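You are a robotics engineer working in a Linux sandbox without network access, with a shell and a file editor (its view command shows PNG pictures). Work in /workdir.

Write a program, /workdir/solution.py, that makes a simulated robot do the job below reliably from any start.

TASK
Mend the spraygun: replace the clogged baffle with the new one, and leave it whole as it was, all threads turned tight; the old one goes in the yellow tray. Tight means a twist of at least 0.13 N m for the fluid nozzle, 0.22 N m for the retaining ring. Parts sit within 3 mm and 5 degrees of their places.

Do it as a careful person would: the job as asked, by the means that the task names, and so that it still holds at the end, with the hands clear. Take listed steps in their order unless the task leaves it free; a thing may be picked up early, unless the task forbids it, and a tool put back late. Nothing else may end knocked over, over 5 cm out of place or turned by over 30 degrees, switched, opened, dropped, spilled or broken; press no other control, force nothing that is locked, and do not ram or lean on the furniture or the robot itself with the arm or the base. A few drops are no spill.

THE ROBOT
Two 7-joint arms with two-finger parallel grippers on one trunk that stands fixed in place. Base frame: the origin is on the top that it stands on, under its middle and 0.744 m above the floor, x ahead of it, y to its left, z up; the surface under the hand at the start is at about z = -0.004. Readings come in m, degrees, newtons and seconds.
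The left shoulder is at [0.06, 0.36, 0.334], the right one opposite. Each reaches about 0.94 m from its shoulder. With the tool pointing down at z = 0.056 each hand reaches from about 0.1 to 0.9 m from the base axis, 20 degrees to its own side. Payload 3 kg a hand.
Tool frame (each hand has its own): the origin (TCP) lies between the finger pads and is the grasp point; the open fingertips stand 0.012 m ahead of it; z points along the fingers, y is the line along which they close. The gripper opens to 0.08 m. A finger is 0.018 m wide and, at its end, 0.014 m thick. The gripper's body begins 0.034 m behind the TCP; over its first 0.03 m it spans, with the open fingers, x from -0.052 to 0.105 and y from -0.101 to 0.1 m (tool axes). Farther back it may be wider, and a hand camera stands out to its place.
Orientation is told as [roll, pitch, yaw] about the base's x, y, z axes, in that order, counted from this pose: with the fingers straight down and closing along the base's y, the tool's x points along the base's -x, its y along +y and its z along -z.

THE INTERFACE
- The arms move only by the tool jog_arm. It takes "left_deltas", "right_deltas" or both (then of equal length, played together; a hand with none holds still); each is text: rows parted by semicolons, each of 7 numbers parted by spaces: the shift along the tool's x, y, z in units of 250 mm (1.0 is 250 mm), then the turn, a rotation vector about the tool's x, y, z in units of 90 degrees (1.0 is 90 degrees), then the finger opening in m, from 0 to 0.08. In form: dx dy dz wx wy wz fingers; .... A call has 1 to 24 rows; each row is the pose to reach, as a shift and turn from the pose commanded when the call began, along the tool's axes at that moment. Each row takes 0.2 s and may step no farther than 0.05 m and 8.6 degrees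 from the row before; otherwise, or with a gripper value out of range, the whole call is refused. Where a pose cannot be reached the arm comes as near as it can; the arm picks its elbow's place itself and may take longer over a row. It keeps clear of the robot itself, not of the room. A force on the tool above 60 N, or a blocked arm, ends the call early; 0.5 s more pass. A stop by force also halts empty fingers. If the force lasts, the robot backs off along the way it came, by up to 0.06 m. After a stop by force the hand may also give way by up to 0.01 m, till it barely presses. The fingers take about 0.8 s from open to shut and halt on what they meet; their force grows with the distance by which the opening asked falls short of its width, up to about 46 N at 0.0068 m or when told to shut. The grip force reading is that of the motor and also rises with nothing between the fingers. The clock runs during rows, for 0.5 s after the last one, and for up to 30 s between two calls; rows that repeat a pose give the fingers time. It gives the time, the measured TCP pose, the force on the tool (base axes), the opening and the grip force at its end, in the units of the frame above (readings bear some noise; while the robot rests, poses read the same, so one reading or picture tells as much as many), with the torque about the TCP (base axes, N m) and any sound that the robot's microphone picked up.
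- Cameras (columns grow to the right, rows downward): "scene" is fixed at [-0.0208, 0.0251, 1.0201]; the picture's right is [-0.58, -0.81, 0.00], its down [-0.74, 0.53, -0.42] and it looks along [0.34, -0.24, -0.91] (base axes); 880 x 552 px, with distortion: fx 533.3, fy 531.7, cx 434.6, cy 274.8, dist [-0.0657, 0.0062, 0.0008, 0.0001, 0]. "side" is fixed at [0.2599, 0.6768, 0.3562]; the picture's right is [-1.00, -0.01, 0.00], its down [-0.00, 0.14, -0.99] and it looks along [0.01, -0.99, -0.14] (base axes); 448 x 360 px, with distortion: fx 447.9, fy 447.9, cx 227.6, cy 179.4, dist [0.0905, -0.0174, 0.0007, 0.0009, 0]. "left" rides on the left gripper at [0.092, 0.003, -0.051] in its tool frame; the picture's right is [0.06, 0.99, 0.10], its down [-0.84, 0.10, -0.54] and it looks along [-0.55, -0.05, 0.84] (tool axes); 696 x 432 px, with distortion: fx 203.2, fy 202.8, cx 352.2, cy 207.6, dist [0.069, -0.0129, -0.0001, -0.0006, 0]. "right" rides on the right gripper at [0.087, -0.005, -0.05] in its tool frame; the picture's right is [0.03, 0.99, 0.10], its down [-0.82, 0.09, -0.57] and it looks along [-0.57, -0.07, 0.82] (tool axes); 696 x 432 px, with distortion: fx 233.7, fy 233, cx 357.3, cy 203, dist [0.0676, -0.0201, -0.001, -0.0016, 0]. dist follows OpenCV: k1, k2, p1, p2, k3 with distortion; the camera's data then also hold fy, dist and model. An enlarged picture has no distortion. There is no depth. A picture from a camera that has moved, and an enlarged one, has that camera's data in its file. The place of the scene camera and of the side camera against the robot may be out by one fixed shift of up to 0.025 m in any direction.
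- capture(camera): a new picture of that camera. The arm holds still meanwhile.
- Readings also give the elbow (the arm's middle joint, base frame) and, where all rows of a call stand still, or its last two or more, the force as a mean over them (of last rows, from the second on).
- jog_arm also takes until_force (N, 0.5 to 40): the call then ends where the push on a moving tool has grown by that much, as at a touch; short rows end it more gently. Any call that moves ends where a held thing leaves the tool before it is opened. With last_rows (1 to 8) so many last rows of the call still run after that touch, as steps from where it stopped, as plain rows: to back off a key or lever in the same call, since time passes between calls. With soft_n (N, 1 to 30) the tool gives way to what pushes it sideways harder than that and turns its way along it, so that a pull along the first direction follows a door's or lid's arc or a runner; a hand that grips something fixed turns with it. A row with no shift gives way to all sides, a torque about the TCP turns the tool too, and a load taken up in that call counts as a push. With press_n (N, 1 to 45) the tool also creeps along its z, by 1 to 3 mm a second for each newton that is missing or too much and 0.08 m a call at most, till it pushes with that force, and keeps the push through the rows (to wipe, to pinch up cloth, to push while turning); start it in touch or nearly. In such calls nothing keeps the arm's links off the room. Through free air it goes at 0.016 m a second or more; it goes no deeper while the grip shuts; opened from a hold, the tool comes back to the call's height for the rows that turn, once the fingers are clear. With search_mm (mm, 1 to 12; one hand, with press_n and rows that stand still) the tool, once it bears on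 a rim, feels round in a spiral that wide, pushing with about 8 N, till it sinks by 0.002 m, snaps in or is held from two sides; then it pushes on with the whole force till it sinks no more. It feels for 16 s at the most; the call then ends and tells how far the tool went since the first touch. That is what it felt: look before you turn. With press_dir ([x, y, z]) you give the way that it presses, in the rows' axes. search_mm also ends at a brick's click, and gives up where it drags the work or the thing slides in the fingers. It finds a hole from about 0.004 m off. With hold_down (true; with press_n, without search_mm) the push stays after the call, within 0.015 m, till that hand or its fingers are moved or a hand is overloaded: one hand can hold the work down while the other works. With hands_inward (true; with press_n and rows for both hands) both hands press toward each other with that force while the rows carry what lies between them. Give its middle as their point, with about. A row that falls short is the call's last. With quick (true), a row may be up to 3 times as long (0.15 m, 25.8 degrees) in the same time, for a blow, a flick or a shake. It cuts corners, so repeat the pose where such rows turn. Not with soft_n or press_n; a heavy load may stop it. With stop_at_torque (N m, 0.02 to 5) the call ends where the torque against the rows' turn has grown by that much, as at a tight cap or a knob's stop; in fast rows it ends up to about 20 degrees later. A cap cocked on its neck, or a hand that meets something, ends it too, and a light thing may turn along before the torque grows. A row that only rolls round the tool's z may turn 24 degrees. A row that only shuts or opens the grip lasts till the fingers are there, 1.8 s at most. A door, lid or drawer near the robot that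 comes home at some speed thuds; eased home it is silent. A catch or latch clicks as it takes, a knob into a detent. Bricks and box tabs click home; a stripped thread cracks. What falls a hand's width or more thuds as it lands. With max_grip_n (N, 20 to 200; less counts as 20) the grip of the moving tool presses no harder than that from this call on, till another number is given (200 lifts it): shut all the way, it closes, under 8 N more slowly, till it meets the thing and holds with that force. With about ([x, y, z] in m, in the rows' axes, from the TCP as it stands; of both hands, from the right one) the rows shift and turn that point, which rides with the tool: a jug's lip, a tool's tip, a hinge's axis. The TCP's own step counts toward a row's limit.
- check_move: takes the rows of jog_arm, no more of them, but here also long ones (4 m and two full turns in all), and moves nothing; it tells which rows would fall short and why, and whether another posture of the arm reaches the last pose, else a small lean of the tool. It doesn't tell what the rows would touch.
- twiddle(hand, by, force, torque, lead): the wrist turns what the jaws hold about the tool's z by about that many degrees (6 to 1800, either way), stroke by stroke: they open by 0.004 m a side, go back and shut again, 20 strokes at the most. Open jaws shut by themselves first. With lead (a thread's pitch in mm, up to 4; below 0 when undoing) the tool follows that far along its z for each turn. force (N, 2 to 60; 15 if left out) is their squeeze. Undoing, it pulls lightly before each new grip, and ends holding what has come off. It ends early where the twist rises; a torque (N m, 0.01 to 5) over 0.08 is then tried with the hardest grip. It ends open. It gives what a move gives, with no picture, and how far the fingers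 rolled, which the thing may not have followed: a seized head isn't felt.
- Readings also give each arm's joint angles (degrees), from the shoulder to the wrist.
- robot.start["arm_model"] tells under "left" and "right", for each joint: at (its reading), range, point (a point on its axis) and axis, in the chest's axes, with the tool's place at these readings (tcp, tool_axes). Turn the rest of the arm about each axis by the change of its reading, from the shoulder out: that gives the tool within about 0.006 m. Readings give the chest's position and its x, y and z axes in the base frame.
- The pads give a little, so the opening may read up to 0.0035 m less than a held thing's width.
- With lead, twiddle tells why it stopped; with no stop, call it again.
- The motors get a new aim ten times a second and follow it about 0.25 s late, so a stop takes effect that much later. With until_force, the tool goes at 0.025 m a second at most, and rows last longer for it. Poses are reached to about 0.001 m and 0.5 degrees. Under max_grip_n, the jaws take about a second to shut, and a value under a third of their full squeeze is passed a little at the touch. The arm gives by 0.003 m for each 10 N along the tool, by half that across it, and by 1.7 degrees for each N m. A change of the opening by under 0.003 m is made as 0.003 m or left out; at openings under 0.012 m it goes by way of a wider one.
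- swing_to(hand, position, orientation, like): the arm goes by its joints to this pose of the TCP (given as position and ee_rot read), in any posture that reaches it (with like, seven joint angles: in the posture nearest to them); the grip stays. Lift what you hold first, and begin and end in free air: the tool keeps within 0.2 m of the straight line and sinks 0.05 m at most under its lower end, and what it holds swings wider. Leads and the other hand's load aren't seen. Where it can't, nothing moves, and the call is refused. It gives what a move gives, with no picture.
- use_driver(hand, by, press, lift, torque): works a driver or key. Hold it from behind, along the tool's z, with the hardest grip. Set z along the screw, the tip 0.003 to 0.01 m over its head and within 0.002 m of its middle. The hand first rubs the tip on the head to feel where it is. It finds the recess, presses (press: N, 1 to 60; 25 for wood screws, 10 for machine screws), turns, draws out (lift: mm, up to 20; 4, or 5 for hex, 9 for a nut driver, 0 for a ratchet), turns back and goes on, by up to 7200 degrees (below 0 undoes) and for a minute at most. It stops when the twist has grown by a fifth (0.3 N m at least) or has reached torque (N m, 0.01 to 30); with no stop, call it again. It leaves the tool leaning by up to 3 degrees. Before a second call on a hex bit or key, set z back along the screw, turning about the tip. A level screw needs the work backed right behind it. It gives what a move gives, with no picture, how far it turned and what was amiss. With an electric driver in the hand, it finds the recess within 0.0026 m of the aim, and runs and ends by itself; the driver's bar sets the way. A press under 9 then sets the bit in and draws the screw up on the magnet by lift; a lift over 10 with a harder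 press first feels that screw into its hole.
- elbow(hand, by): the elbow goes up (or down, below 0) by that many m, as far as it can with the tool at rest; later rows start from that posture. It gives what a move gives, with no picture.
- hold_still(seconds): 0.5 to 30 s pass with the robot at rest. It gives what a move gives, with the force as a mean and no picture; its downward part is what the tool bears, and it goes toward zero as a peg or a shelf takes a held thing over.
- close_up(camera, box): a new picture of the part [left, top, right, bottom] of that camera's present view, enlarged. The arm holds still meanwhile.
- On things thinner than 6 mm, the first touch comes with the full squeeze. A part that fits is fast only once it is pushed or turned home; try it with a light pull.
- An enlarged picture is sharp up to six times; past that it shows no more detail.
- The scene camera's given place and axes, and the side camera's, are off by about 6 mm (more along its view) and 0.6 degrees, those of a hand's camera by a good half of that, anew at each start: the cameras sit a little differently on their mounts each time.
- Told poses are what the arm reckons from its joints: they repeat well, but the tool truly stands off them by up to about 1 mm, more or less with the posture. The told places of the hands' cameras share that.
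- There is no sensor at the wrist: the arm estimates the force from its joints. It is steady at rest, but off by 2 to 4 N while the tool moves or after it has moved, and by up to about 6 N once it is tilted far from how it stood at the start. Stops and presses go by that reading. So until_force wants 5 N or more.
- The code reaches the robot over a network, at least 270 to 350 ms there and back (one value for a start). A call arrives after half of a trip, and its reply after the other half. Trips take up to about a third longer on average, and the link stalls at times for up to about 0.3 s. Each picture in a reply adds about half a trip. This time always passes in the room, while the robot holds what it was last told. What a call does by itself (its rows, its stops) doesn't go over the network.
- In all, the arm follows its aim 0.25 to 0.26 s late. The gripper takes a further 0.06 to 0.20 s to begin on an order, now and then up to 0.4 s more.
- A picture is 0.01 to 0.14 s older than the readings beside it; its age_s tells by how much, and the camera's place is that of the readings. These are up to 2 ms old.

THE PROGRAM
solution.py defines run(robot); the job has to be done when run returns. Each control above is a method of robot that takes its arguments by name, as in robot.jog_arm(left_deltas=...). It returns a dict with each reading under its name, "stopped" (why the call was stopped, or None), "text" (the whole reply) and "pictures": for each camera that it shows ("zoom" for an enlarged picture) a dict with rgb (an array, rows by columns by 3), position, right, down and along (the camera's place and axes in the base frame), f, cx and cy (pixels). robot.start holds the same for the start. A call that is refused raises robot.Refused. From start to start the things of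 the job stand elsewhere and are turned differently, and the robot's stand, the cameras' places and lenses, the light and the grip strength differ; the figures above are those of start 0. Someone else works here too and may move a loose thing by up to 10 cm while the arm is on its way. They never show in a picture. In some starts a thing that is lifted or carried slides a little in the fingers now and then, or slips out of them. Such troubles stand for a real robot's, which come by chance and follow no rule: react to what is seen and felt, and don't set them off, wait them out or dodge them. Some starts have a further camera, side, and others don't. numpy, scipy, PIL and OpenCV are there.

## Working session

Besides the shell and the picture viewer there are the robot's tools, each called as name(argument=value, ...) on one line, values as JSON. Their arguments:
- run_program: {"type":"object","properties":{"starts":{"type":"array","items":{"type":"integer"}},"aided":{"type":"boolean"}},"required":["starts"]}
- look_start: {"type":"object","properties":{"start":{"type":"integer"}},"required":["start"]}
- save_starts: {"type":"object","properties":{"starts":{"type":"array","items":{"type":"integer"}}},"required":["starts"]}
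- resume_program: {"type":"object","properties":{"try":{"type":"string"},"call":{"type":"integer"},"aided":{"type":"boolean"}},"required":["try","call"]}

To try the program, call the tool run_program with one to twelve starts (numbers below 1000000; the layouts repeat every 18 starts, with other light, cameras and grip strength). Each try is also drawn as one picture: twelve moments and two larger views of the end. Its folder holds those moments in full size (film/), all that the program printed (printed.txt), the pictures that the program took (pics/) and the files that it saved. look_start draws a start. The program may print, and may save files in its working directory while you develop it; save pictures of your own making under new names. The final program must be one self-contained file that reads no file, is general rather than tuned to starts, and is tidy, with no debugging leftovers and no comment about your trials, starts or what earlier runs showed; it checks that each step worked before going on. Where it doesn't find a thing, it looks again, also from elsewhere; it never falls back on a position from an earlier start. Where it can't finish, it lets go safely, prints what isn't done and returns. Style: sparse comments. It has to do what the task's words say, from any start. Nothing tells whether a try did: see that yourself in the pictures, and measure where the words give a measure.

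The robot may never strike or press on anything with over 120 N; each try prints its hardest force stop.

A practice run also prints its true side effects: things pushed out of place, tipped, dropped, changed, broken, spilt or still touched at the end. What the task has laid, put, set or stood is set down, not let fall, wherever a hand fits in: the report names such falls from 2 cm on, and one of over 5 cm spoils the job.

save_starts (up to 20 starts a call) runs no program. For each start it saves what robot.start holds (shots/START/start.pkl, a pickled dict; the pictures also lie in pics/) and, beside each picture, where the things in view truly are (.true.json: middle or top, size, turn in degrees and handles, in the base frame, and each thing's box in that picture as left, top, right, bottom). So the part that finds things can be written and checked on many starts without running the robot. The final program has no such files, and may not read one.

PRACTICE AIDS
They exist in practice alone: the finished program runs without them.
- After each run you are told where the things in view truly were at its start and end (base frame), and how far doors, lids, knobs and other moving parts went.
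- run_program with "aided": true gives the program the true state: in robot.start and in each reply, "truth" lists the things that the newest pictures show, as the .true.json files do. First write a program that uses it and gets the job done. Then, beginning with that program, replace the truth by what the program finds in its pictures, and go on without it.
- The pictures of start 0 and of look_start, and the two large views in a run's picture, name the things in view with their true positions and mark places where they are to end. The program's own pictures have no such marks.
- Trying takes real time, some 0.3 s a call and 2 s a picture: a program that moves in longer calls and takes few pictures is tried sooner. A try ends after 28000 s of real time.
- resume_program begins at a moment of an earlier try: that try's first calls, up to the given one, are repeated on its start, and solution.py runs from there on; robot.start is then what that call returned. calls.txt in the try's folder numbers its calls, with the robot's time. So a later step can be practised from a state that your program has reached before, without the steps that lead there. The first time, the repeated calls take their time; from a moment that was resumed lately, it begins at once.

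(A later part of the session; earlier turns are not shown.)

run_program(starts=[200,201,202,203,204,205,206,207,208,209,210,211])

```text
start 200: the program ran to its end; ended at 1220 s after 463 calls; force stops 0; side effects: none; picture: runs/045_start200/film.png
truly, at the start (base frame, m): baffle middle [0.309, -0.017, -0.001], turned -147.0 degrees; air cap middle [0.266, -0.05, 0.157], turned -86.0 degrees; retaining ring middle [0.266, -0.05, 0.136], turned -86.0 degrees; yellow tray top [0.132, -0.123, -0.002], turned -18.0 degrees; leaflet middle [0.578, -0.272, 0.134], turned -75.0 degrees; cleaner tin middle [0.59, 0.315, 0.06], turned -50.0 degrees
truly, at the end (base frame, m): baffle middle [0.266, -0.05, 0.136], turned -86.0 degrees; air cap middle [0.266, -0.049, 0.157], turned -86.0 degrees; fluid nozzle middle [0.266, -0.05, 0.148], turned -95.0 degrees; retaining ring middle [0.266, -0.05, 0.136], turned 23.0 degrees; clogged baffle middle [0.131, -0.119, 0.003], turned -88.0 degrees; yellow tray top [0.132, -0.123, -0.002], turned -18.0 degrees
done: find the gun
done: find the new baffle
the retaining ring slipped out of the fingers; trying again
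done: take the retaining ring off
done: take the air cap off
done: take the fluid nozzle out
done: put the clogged baffle in the tray
done: fit the new baffle
the fluid nozzle slipped out of the fingers; trying again
done: fit and tighten the fluid nozzle
done: fit the air cap
done: fit and tighten the retaining ring
done: see that the clogged baffle is in the tray

start 201: the program ran to its end; ended at 1083 s after 364 calls; force stops 0; side effects: none; picture: runs/045_start201/film.png
truly, at the start (base frame, m): baffle middle [0.077, -0.154, 0.003], turned 100.0 degrees; air cap middle [0.258, 0.016, 0.162], turned -92.0 degrees; retaining ring middle [0.258, 0.016, 0.141], turned -92.0 degrees; yellow tray top [0.257, -0.326, 0.002], turned -85.0 degrees; leaflet middle [0.534, -0.023, 0.121], turned -106.0 degrees
truly, at the end (base frame, m): baffle middle [0.258, 0.016, 0.141], turned 119.0 degrees; air cap middle [0.258, 0.016, 0.162], turned -92.0 degrees; retaining ring middle [0.258, 0.016, 0.141], turned 150.0 degrees; clogged baffle middle [0.258, -0.329, 0.007], turned -46.0 degrees; yellow tray top [0.257, -0.327, 0.002], turned -84.0 degrees
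done: find the gun
done: find the new baffle
done: take the retaining ring off
done: take the air cap off
done: take the fluid nozzle out
done: put the clogged baffle in the tray
done: fit the new baffle
done: fit and tighten the fluid nozzle
done: fit the air cap
done: fit and tighten the retaining ring
done: see that the clogged baffle is in the tray

start 202: the program ran to its end; ended at 1093 s after 378 calls; force stops 0; side effects: none; picture: runs/045_start202/film.png
truly, at the start (base frame, m): baffle middle [0.345, -0.158, -0.004], turned 55.0 degrees; air cap middle [0.192, -0.081, 0.163], turned -50.0 degrees; retaining ring middle [0.192, -0.081, 0.141], turned -50.0 degrees; yellow tray top [0.463, -0.295, -0.006], turned -40.0 degrees; leaflet middle [0.486, 0.066, 0.129], turned -44.0 degrees; yellow tray middle [0.463, -0.295, 0.002], turned -40.0 degrees
truly, at the end (base frame, m): 
done: find the gun
done: find the new baffle
done: take the retaining ring off
done: take the air cap off
done: take the fluid nozzle out
the clogged baffle slipped out of the fingers; trying again
done: put the clogged baffle in the tray
done: fit the new baffle
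done: fit and tighten the fluid nozzle
done: fit the air cap
done: fit and tighten the retaining ring
done: see that the clogged baffle is in the tray

start 203: the program ran to its end; ended at 594 s after 282 calls; force stops 0; side effects: none; picture: runs/045_start203/film.png
truly, at the start (base frame, m): baffle middle [0.257, -0.075, 0.0], turned 80.0 degrees; air cap middle [0.297, -0.081, 0.158], turned -87.0 degrees; retaining ring middle [0.297, -0.081, 0.137], turned -87.0 degrees; yellow tray top [0.276, -0.318, -0.001], turned -124.0 degrees; leaflet middle [0.503, -0.167, 0.137], turned -84.0 degrees; yellow tray middle [0.276, -0.318, 0.007], turned -124.0 degrees
truly, at the end (base frame, m): baffle middle [0.286, 0.209, 0.0], turned 45.0 degrees; air cap middle [0.157, 0.131, 0.011], turned -57.0 degrees; fluid nozzle middle [0.297, -0.081, 0.15], turned 139.0 degrees; retaining ring middle [0.253, 0.098, 0.007], turned 120.0 degrees; clogged baffle middle [0.297, -0.081, 0.138], turned -87.0 degrees; yellow tray top [0.276, -0.318, -0.001], turned -124.0 degrees
done: find the gun
done: find the new baffle
done: take the retaining ring off
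done: take the air cap off
the new baffle did not go into its place; trying again
the new baffle did not go into its place; trying again
the new baffle did not go into its place; trying again
the new baffle did not go into its place; trying again
the place for the new baffle has changed; trying again
the place for the new baffle has changed; trying again
the new baffle did not go into its place; trying again
the new baffle did not go into its place; trying again
the new baffle did not go into its place; trying again
the place for the new baffle has changed; trying again
stopped: the new baffle could not be brought to its place
not done: take the fluid nozzle out; put the clogged baffle in the tray; fit the new baffle; fit and tighten the fluid nozzle; fit the air cap; fit and tighten the retaining ring; see that the clogged baffle is in the tray
the new baffle did not go into its place; trying again
the new baffle did not go into its place; trying again

start 204: the program ran to its end; ended at 1254 s after 492 calls; force stops 0; side effects: none; picture: runs/045_start204/film.png
truly, at the start (base frame, m): baffle middle [0.217, -0.03, -0.003], turned 50.0 degrees; air cap middle [0.161, -0.031, 0.17], turned 130.0 degrees; retaining ring middle [0.161, -0.031, 0.147], turned 130.0 degrees; yellow tray top [0.156, 0.221, -0.004], turned -50.0 degrees
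truly, at the end (base frame, m): baffle middle [0.161, -0.03, 0.148], turned 53.0 degrees; air cap middle [0.161, -0.031, 0.17], turned 129.0 degrees; fluid nozzle middle [0.161, -0.031, 0.16], turned -24.0 degrees; retaining ring middle [0.161, -0.031, 0.147], turned 106.0 degrees; clogged baffle middle [0.15, 0.224, 0.001], turned 160.0 degrees; yellow tray top [0.156, 0.221, -0.004], turned -50.0 degrees
done: find the gun
done: find the new baffle
done: take the retaining ring off
done: take the air cap off
done: take the fluid nozzle out
done: put the clogged baffle in the tray
done: fit the new baffle
done: fit and tighten the fluid nozzle
done: fit the air cap
done: fit and tighten the retaining ring
done: see that the clogged baffle is in the tray

start 205: the program ran to its end; ended at 1207 s after 417 calls; force stops 0; side effects: none; picture: runs/045_start205/film.png
truly, at the start (base frame, m): baffle middle [0.164, -0.258, 0.002], turned -6.0 degrees; air cap middle [0.249, -0.012, 0.176], turned -86.0 degrees; retaining ring middle [0.249, -0.012, 0.153], turned -86.0 degrees; yellow tray top [0.054, -0.161, 0.0], turned -164.0 degrees; leaflet middle [0.536, -0.016, 0.13], turned -76.0 degrees
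truly, at the end (base frame, m): baffle middle [0.249, -0.012, 0.153], turned -129.0 degrees; air cap middle [0.249, -0.012, 0.176], turned -86.0 degrees; fluid nozzle middle [0.249, -0.012, 0.165], turned -179.0 degrees; retaining ring middle [0.249, -0.012, 0.153], turned -80.0 degrees; clogged baffle middle [0.054, -0.167, 0.006], turned -176.0 degrees; yellow tray top [0.053, -0.162, 0.0], turned -164.0 degrees
done: find the gun
done: find the new baffle
done: take the retaining ring off
done: take the air cap off
the fluid nozzle slipped out of the fingers; trying again
no good grip was found on the fluid nozzle; trying again
done: take the fluid nozzle out
done: put the clogged baffle in the tray
done: fit the new baffle
done: fit and tighten the fluid nozzle
the air cap slipped out of the fingers; trying again
done: fit the air cap
done: fit and tighten the retaining ring
done: see that the clogged baffle is in the tray

start 206: the program ran to its end; ended at 1067 s after 363 calls; force stops 0; side effects: none; picture: runs/045_start206/film.png
truly, at the start (base frame, m): baffle middle [0.289, -0.394, -0.002], turned -169.0 degrees; air cap middle [0.291, -0.095, 0.17], turned -90.0 degrees; retaining ring middle [0.291, -0.095, 0.147], turned -90.0 degrees; yellow tray top [0.114, -0.161, -0.004], turned 5.0 degrees; leaflet middle [0.477, -0.216, 0.123], turned -84.0 degrees
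truly, at the end (base frame, m): baffle middle [0.29, -0.095, 0.147], turned -70.0 degrees; air cap middle [0.291, -0.095, 0.17], turned -89.0 degrees; retaining ring middle [0.291, -0.095, 0.147], turned -135.0 degrees; clogged baffle middle [0.112, -0.164, 0.002], turned 31.0 degrees; yellow tray top [0.114, -0.161, -0.004], turned 5.0 degrees
done: find the gun
done: find the new baffle
done: take the retaining ring off
done: take the air cap off
done: take the fluid nozzle out
done: put the clogged baffle in the tray
done: fit the new baffle
done: fit and tighten the fluid nozzle
done: fit the air cap
done: fit and tighten the retaining ring
done: see that the clogged baffle is in the tray

start 207: the program ran to its end; ended at 1095 s after 374 calls; force stops 0; side effects: none; picture: runs/045_start207/film.png
truly, at the start (base frame, m): baffle middle [0.133, -0.043, -0.005], turned -151.0 degrees; air cap middle [0.2, 0.091, 0.155], turned -91.0 degrees; retaining ring middle [0.2, 0.091, 0.134], turned -91.0 degrees; yellow tray top [0.076, -0.167, -0.006], turned 23.0 degrees; leaflet middle [0.393, -0.174, 0.117], turned -84.0 degrees; cleaner tin middle [0.542, 0.516, 0.055], turned -99.0 degrees
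truly, at the end (base frame, m): baffle middle [0.2, 0.091, 0.135], turned 160.0 degrees; air cap middle [0.199, 0.091, 0.155], turned -91.0 degrees; retaining ring middle [0.2, 0.091, 0.134], turned -127.0 degrees; clogged baffle middle [0.079, -0.168, -0.001], turned -31.0 degrees; yellow tray top [0.076, -0.167, -0.006], turned 23.0 degrees
done: find the gun
done: find the new baffle
done: take the retaining ring off
done: take the air cap off
done: take the fluid nozzle out
done: put the clogged baffle in the tray
done: fit the new baffle
done: fit and tighten the fluid nozzle
done: fit the air cap
done: fit and tighten the retaining ring
done: see that the clogged baffle is in the tray

start 208: the program ran to its end; ended at 1461 s after 446 calls; force stops 0; side effects: none; picture: runs/045_start208/film.png
truly, at the start (base frame, m): baffle middle [0.179, -0.077, -0.002], turned -51.0 degrees; air cap middle [0.078, -0.092, 0.16], turned 85.0 degrees; retaining ring middle [0.078, -0.092, 0.138], turned 85.0 degrees; yellow tray top [0.184, 0.132, -0.004], turned -58.0 degrees
truly, at the end (base frame, m): baffle middle [0.079, -0.092, 0.139], turned 1.0 degrees; air cap middle [0.078, -0.092, 0.16], turned 85.0 degrees; retaining ring middle [0.078, -0.092, 0.138], turned -69.0 degrees; clogged baffle middle [0.187, 0.13, 0.002], turned 55.0 degrees; yellow tray top [0.184, 0.132, -0.004], turned -58.0 degrees
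done: find the gun
done: find the new baffle
done: take the retaining ring off
done: take the air cap off
done: take the fluid nozzle out
done: put the clogged baffle in the tray
done: fit the new baffle
done: fit and tighten the fluid nozzle
done: fit the air cap
the fingers did not close on the retaining ring; trying again
done: fit and tighten the retaining ring
done: see that the clogged baffle is in the tray

start 209: the program ran to its end; ended at 1029 s after 382 calls; force stops 0; side effects: none; picture: runs/045_start209/film.png
truly, at the start (base frame, m): baffle middle [0.406, 0.048, -0.003], turned -52.0 degrees; air cap middle [0.378, -0.164, 0.172], turned 92.0 degrees; retaining ring middle [0.378, -0.164, 0.149], turned 92.0 degrees; yellow tray top [0.481, 0.145, -0.004], turned 170.0 degrees; yellow tray middle [0.481, 0.145, 0.004], turned 170.0 degrees
truly, at the end (base frame, m): baffle middle [0.378, -0.164, 0.149], turned -160.0 degrees; air cap middle [0.378, -0.165, 0.172], turned 92.0 degrees; fluid nozzle middle [0.378, -0.164, 0.161], turned 77.0 degrees; retaining ring middle [0.378, -0.164, 0.149], turned -32.0 degrees; clogged baffle middle [0.479, 0.149, 0.001], turned 91.0 degrees; yellow tray top [0.481, 0.145, -0.004], turned 170.0 degrees
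done: find the gun
done: find the new baffle
done: take the retaining ring off
done: take the air cap off
done: take the fluid nozzle out
done: put the clogged baffle in the tray
done: fit the new baffle
done: fit and tighten the fluid nozzle
done: fit the air cap
done: fit and tighten the retaining ring
done: see that the clogged baffle is in the tray

start 210: the program ran to its end; ended at 1136 s after 409 calls; force stops 0; side effects: none; picture: runs/045_start210/film.png
truly, at the start (base frame, m): baffle middle [0.31, -0.06, 0.003], turned -169.0 degrees; air cap middle [0.136, -0.025, 0.169], turned -50.0 degrees; retaining ring middle [0.136, -0.025, 0.147], turned -50.0 degrees; yellow tray top [0.038, -0.165, 0.001], turned -99.0 degrees; leaflet middle [0.412, 0.073, 0.137], turned -53.0 degrees
truly, at the end (base frame, m): baffle middle [0.136, -0.026, 0.147], turned -158.0 degrees; air cap middle [0.136, -0.025, 0.169], turned -51.0 degrees; retaining ring middle [0.136, -0.025, 0.147], turned 179.0 degrees; clogged baffle middle [0.044, -0.147, 0.007], turned 106.0 degrees; yellow tray top [0.038, -0.165, 0.001], turned -99.0 degrees
done: find the gun
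done: find the new baffle
done: take the retaining ring off
done: take the air cap off
done: take the fluid nozzle out
the clogged baffle slipped out of the fingers; trying again
done: put the clogged baffle in the tray
done: fit the new baffle
done: fit and tighten the fluid nozzle
done: fit the air cap
the retaining ring slipped out of the fingers; trying again
done: fit and tighten the retaining ring
done: see that the clogged baffle is in the tray

start 211: the program ran to its end; ended at 1041 s after 357 calls; force stops 0; side effects: none; picture: runs/045_start211/film.png
truly, at the start (base frame, m): baffle middle [0.157, -0.221, 0.004], turned -143.0 degrees; air cap middle [0.117, -0.02, 0.179], turned -50.0 degrees; retaining ring middle [0.117, -0.02, 0.156], turned -50.0 degrees; yellow tray top [0.347, -0.317, 0.002], turned -42.0 degrees; leaflet middle [0.382, 0.1, 0.137], turned -44.0 degrees; yellow tray middle [0.347, -0.317, 0.01], turned -42.0 degrees
truly, at the end (base frame, m): baffle middle [0.118, -0.02, 0.156], turned -20.0 degrees; air cap middle [0.117, -0.021, 0.179], turned -50.0 degrees; retaining ring middle [0.117, -0.02, 0.156], turned 154.0 degrees; clogged baffle middle [0.35, -0.313, 0.008], turned -110.0 degrees; yellow tray top [0.347, -0.317, 0.002], turned -42.0 degrees
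done: find the gun
done: find the new baffle
done: take the retaining ring off
done: take the air cap off
done: take the fluid nozzle out
done: put the clogged baffle in the tray
done: fit the new baffle
done: fit and tighten the fluid nozzle
done: fit the air cap
done: fit and tighten the retaining ring
done: see that the clogged baffle is in the tray
```

```bash
cd /workdir; head -3 runs/045_start203/calls.txt | cut -c1-250; sed -n '128,175p' runs/045_start203/calls.txt | cut -c1-130; ls runs/045_start203/pics | grep -v json | tail -45 | tr '\n' ' '
```

```text
1 0.9 s jog_arm
2 2.2 s jog_arm
3 6.5 s swing_to
128 336.6 s check_move
129 342.1 s jog_arm
130 342.4 s close_up
131 344.3 s jog_arm
132 347.1 s jog_arm
133 348.9 s jog_arm
134 350.7 s jog_arm
135 354.0 s jog_arm
136 354.5 s close_up
137 355.4 s close_up
138 356.8 s check_move
139 362.5 s jog_arm
140 364.2 s jog_arm
141 364.5 s capture
142 365.1 s close_up
143 366.0 s close_up
144 368.1 s jog_arm
145 371.2 s jog_arm
146 372.8 s jog_arm
147 373.8 s jog_arm
148 375.4 s jog_arm
149 376.5 s jog_arm
150 379.3 s jog_arm
151 379.7 s close_up
152 380.8 s check_move
153 386.1 s jog_arm
154 386.4 s capture
155 386.9 s close_up
156 387.8 s close_up
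157 390.1 s jog_arm
158 393.0 s jog_arm
159 394.1 s jog_arm
160 395.8 s jog_arm
161 396.9 s jog_arm
162 399.3 s jog_arm
163 399.6 s close_up
164 400.6 s close_up
165 402.1 s check_move
166 407.7 s jog_arm
167 409.0 s jog_arm
168 409.3 s capture
169 409.8 s close_up
170 410.9 s close_up
171 412.7 s jog_arm
172 415.8 s jog_arm
173 416.9 s jog_arm
174 418.4 s jog_arm
175 419.5 s jog_arm
182_zoom.png 190_zoom.png 191_zoom.png 195_right.png 196_zoom.png 197_zoom.png 205_zoom.png 206_zoom.png 210_right.png 211_zoom.png 212_zoom.png 220_zoom.png 221_zoom.png 224_right.png 225_zoom.png 226_zoom.png 229_right.png 230_zoom.png 231_zoom.png 235_right.png 236_zoom.png 237_zoom.png 244_zoom.png 245_zoom.png 248_right.png 249_zoom.png 250_zoom.png 261_zoom.png 262_zoom.png 265_right.png 266_zoom.png 267_zoom.png 277_zoom.png 278_zoom.png 281_right.png 282_zoom.png 283_zoom.png 286_right.png 287_zoom.png 288_zoom.png 297_zoom.png 298_zoom.png 301_right.png 302_zoom.png 303_zoom.png 
```

View /workdir/runs/045_start202/film.png

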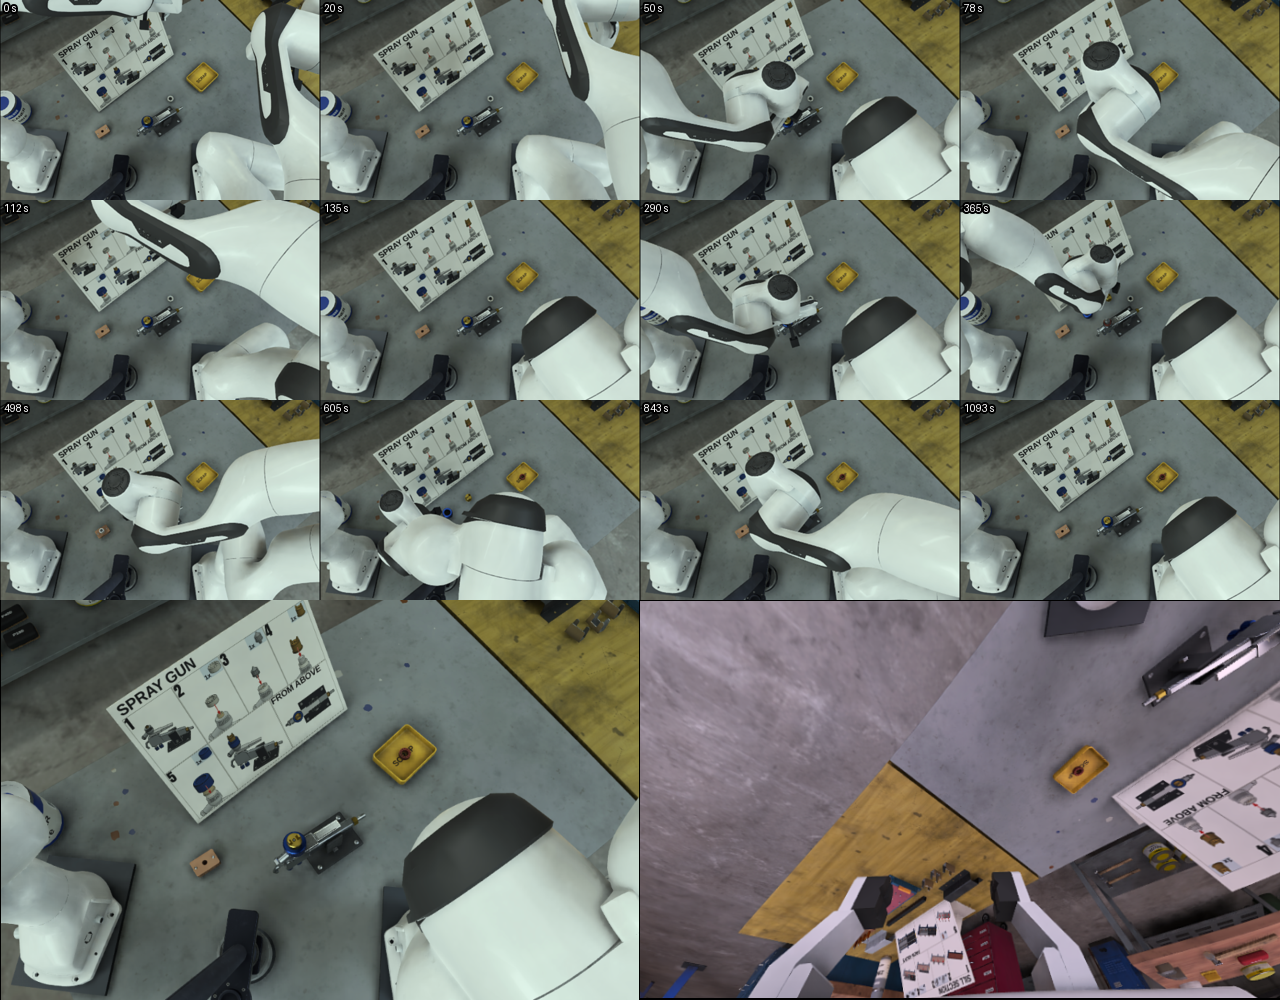

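```bash
cd /workdir && ls runs | tail -15 && cat runs/045_start203/printed.txt && wc -l runs/045_start203/calls.txt && grep -n "def " dev/src/g_job.py
```

```text
043_start156
043_start174
044_start174
045_start200
045_start201
045_start202
045_start203
045_start204
045_start205
045_start206
045_start207
045_start208
045_start209
045_start210
045_start211
done: find the gun
done: find the new baffle
done: take the retaining ring off
done: take the air cap off
the new baffle did not go into its place; trying again
the new baffle did not go into its place; trying again
the new baffle did not go into its place; trying again
the new baffle did not go into its place; trying again
the place for the new baffle has changed; trying again
the place for the new baffle has changed; trying again
the new baffle did not go into its place; trying again
the new baffle did not go into its place; trying again
the new baffle did not go into its place; trying again
the place for the new baffle has changed; trying again
stopped: the new baffle could not be brought to its place
not done: take the fluid nozzle out; put the clogged baffle in the tray; fit the new baffle; fit and tighten the fluid nozzle; fit the air cap; fit and tighten the retaining ring; see that the clogged baffle is in the tray
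the new baffle did not go into its place; trying again
the new baffle did not go into its place; trying again
282 runs/045_start203/calls.txt
7:    def __init__(self, robot, bench, hands):
12:    def survey(self, lookout=None):
20:    def capture(self, camera):
23:    def take_stock(self):
61:    def align_scene(self):
68:    def sight_head(self, camera, point, within):
81:    def find_head(self):
92:    def measure_head(self, arm, pads):
108:        def scene(x):
120:    def screens(self, part):
125:    def sight_loose(self, camera, part, point, within):
131:        def best_of(bodies, give, twists):
144:    def sight_on_gun(self, arm, part):
153:    def look_at(self, part, arm=None, within=0.014):
168:    def sight_in_hand(self, arm, within):
181:    def look_in_hand(self, arm):
188:    def sightings(self, part, places):
201:    def locate(self, part):
226:    def find_tray(self):
238:    def __init__(self, eyes, part, cost=0):
241:    def neighbours(self):
244:    def yaws(self, hold, tilt):
247:    def pose(self, hold, point, yaw, tilt):
252:    def way(self, pose):
255:    def ways(self, arm, hold):
261:    def expected(self, held):
272:    def points(self, arm):
286:    def confirm(self, arm, point):
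292:    def holds(self, body):
297:    def __init__(self, eyes, part):
301:    def holds(self, body):
308:    def __init__(self, eyes, part, leans, cost=0):
312:    def pose(self, hold, point, yaw, tilt):
316:    def expected(self, held):
323:    def __init__(self, eyes, part, cost):
327:    def open_sides(self, *point):
333:    def ways(self, arm, hold):
341:    def points(self, arm):
348:    def confirm(self, arm, point):
356:    def holds(self, body):
365:    def __init__(self, eyes, rest, cost=0):
369:    def neighbours(self):
372:    def points(self, arm):
376:    def confirm(self, arm, point):
380:    def holds(self, body):
388:    def __init__(self, eyes, part, cost=0):
394:    def neighbours(self):
397:    def points(self, arm):
400:    def yaws(self, hold, tilt):
406:    def way(self, pose):
409:    def confirm(self, arm, point):
412:    def holds(self, body):
428:    def __init__(self, robot):
434:    def opening(self, part, anyhow=False):
437:    def grasp(self, part, yaw, tilt, short=0.0):
452:    def grasps(self, part, tilts, anyhow=False):
459:        def rated(arm, angles, short=0.0, **options):
473:    def setting(self, arm, hold, place):
488:    def plan(self, part, places, tilts):
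503:    def reach_for(self, part, places, tilts):
516:    def carry(self, arm, places):
528:    def close_in(self, part, places, tilts=TILTS):
542:    def descend(self, arm, way):
549:    def recentre(self, arm, part, pose):
556:    def comes_away(self, arm, part):
560:    def unscrew(self, arm, part, pose):
580:    def pick(self, part, places):
590:    def lift(self, arm, part, hold, way):
595:    def lower(self, arm, place, pose):
610:    def put(self, arm, places):
626:    def set_down(self, arm, place, way):
638:    def fetch(self, part):
651:    def drags(self, part):
669:    def drag(self, part):
682:    def bring(self, part, *places):
704:    def stopovers(self, part):
711:    def recover(self, trouble):
718:    def firm_up(self, arm, part, pose):
732:    def tighten(self, part, margin):
757:    def cap_is_square(self):
763:    def square_cap(self):
775:    def fit(self, part):
789:    def take_nozzle_out(self):
799:    def fit_baffle(self):
805:    def steps(self):
819:    def leave(self):
836:def run(robot):
```

```bash
cd /workdir && ls runs/045_start203 runs/045_start203/pics | head -150
```

```text
runs/045_start203:
calls.txt
film
film.png
pics
printed.txt
solution.py

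runs/045_start203/pics:
000_left.json
000_left.png
000_right.json
000_right.png
000_scene.json
000_scene.png
000_side.json
000_side.png
006_scene.json
006_scene.png
007_left.json
007_left.png
008_right.json
008_right.png
009_zoom.json
009_zoom.png
010_zoom.json
010_zoom.png
011_zoom.json
011_zoom.png
012_zoom.json
012_zoom.png
013_scene.json
013_scene.png
014_left.json
014_left.png
015_right.json
015_right.png
016_zoom.json
016_zoom.png
017_zoom.json
017_zoom.png
019_scene.json
019_scene.png
020_left.json
020_left.png
021_right.json
021_right.png
028_zoom.json
028_zoom.png
032_zoom.json
032_zoom.png
036_zoom.json
036_zoom.png
040_zoom.json
040_zoom.png
050_zoom.json
050_zoom.png
054_zoom.json
054_zoom.png
058_zoom.json
058_zoom.png
062_zoom.json
062_zoom.png
068_scene.json
068_scene.png
069_left.json
069_left.png
070_right.json
070_right.png
071_zoom.json
071_zoom.png
072_scene.json
072_scene.png
073_left.json
073_left.png
074_right.json
074_right.png
075_zoom.json
075_zoom.png
076_scene.json
076_scene.png
077_left.json
077_left.png
078_right.json
078_right.png
079_zoom.json
079_zoom.png
085_zoom.json
085_zoom.png
086_zoom.json
086_zoom.png
092_zoom.json
092_zoom.png
102_zoom.json
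102_zoom.png
106_right.json
106_right.png
107_zoom.json
107_zoom.png
115_zoom.json
115_zoom.png
119_zoom.json
119_zoom.png
124_zoom.json
124_zoom.png
133_zoom.json
133_zoom.png
136_right.json
136_right.png
137_zoom.json
137_zoom.png
146_zoom.json
146_zoom.png
149_zoom.json
149_zoom.png
154_zoom.json
154_zoom.png
161_zoom.json
161_zoom.png
162_zoom.json
162_zoom.png
166_right.json
166_right.png
167_zoom.json
167_zoom.png
168_zoom.json
168_zoom.png
177_zoom.json
177_zoom.png
180_right.json
180_right.png
181_zoom.json
181_zoom.png
182_zoom.json
182_zoom.png
190_zoom.json
190_zoom.png
191_zoom.json
191_zoom.png
195_right.json
195_right.png
196_zoom.json
196_zoom.png
197_zoom.json
197_zoom.png
205_zoom.json
205_zoom.png
206_zoom.json
206_zoom.png
210_right.json
```

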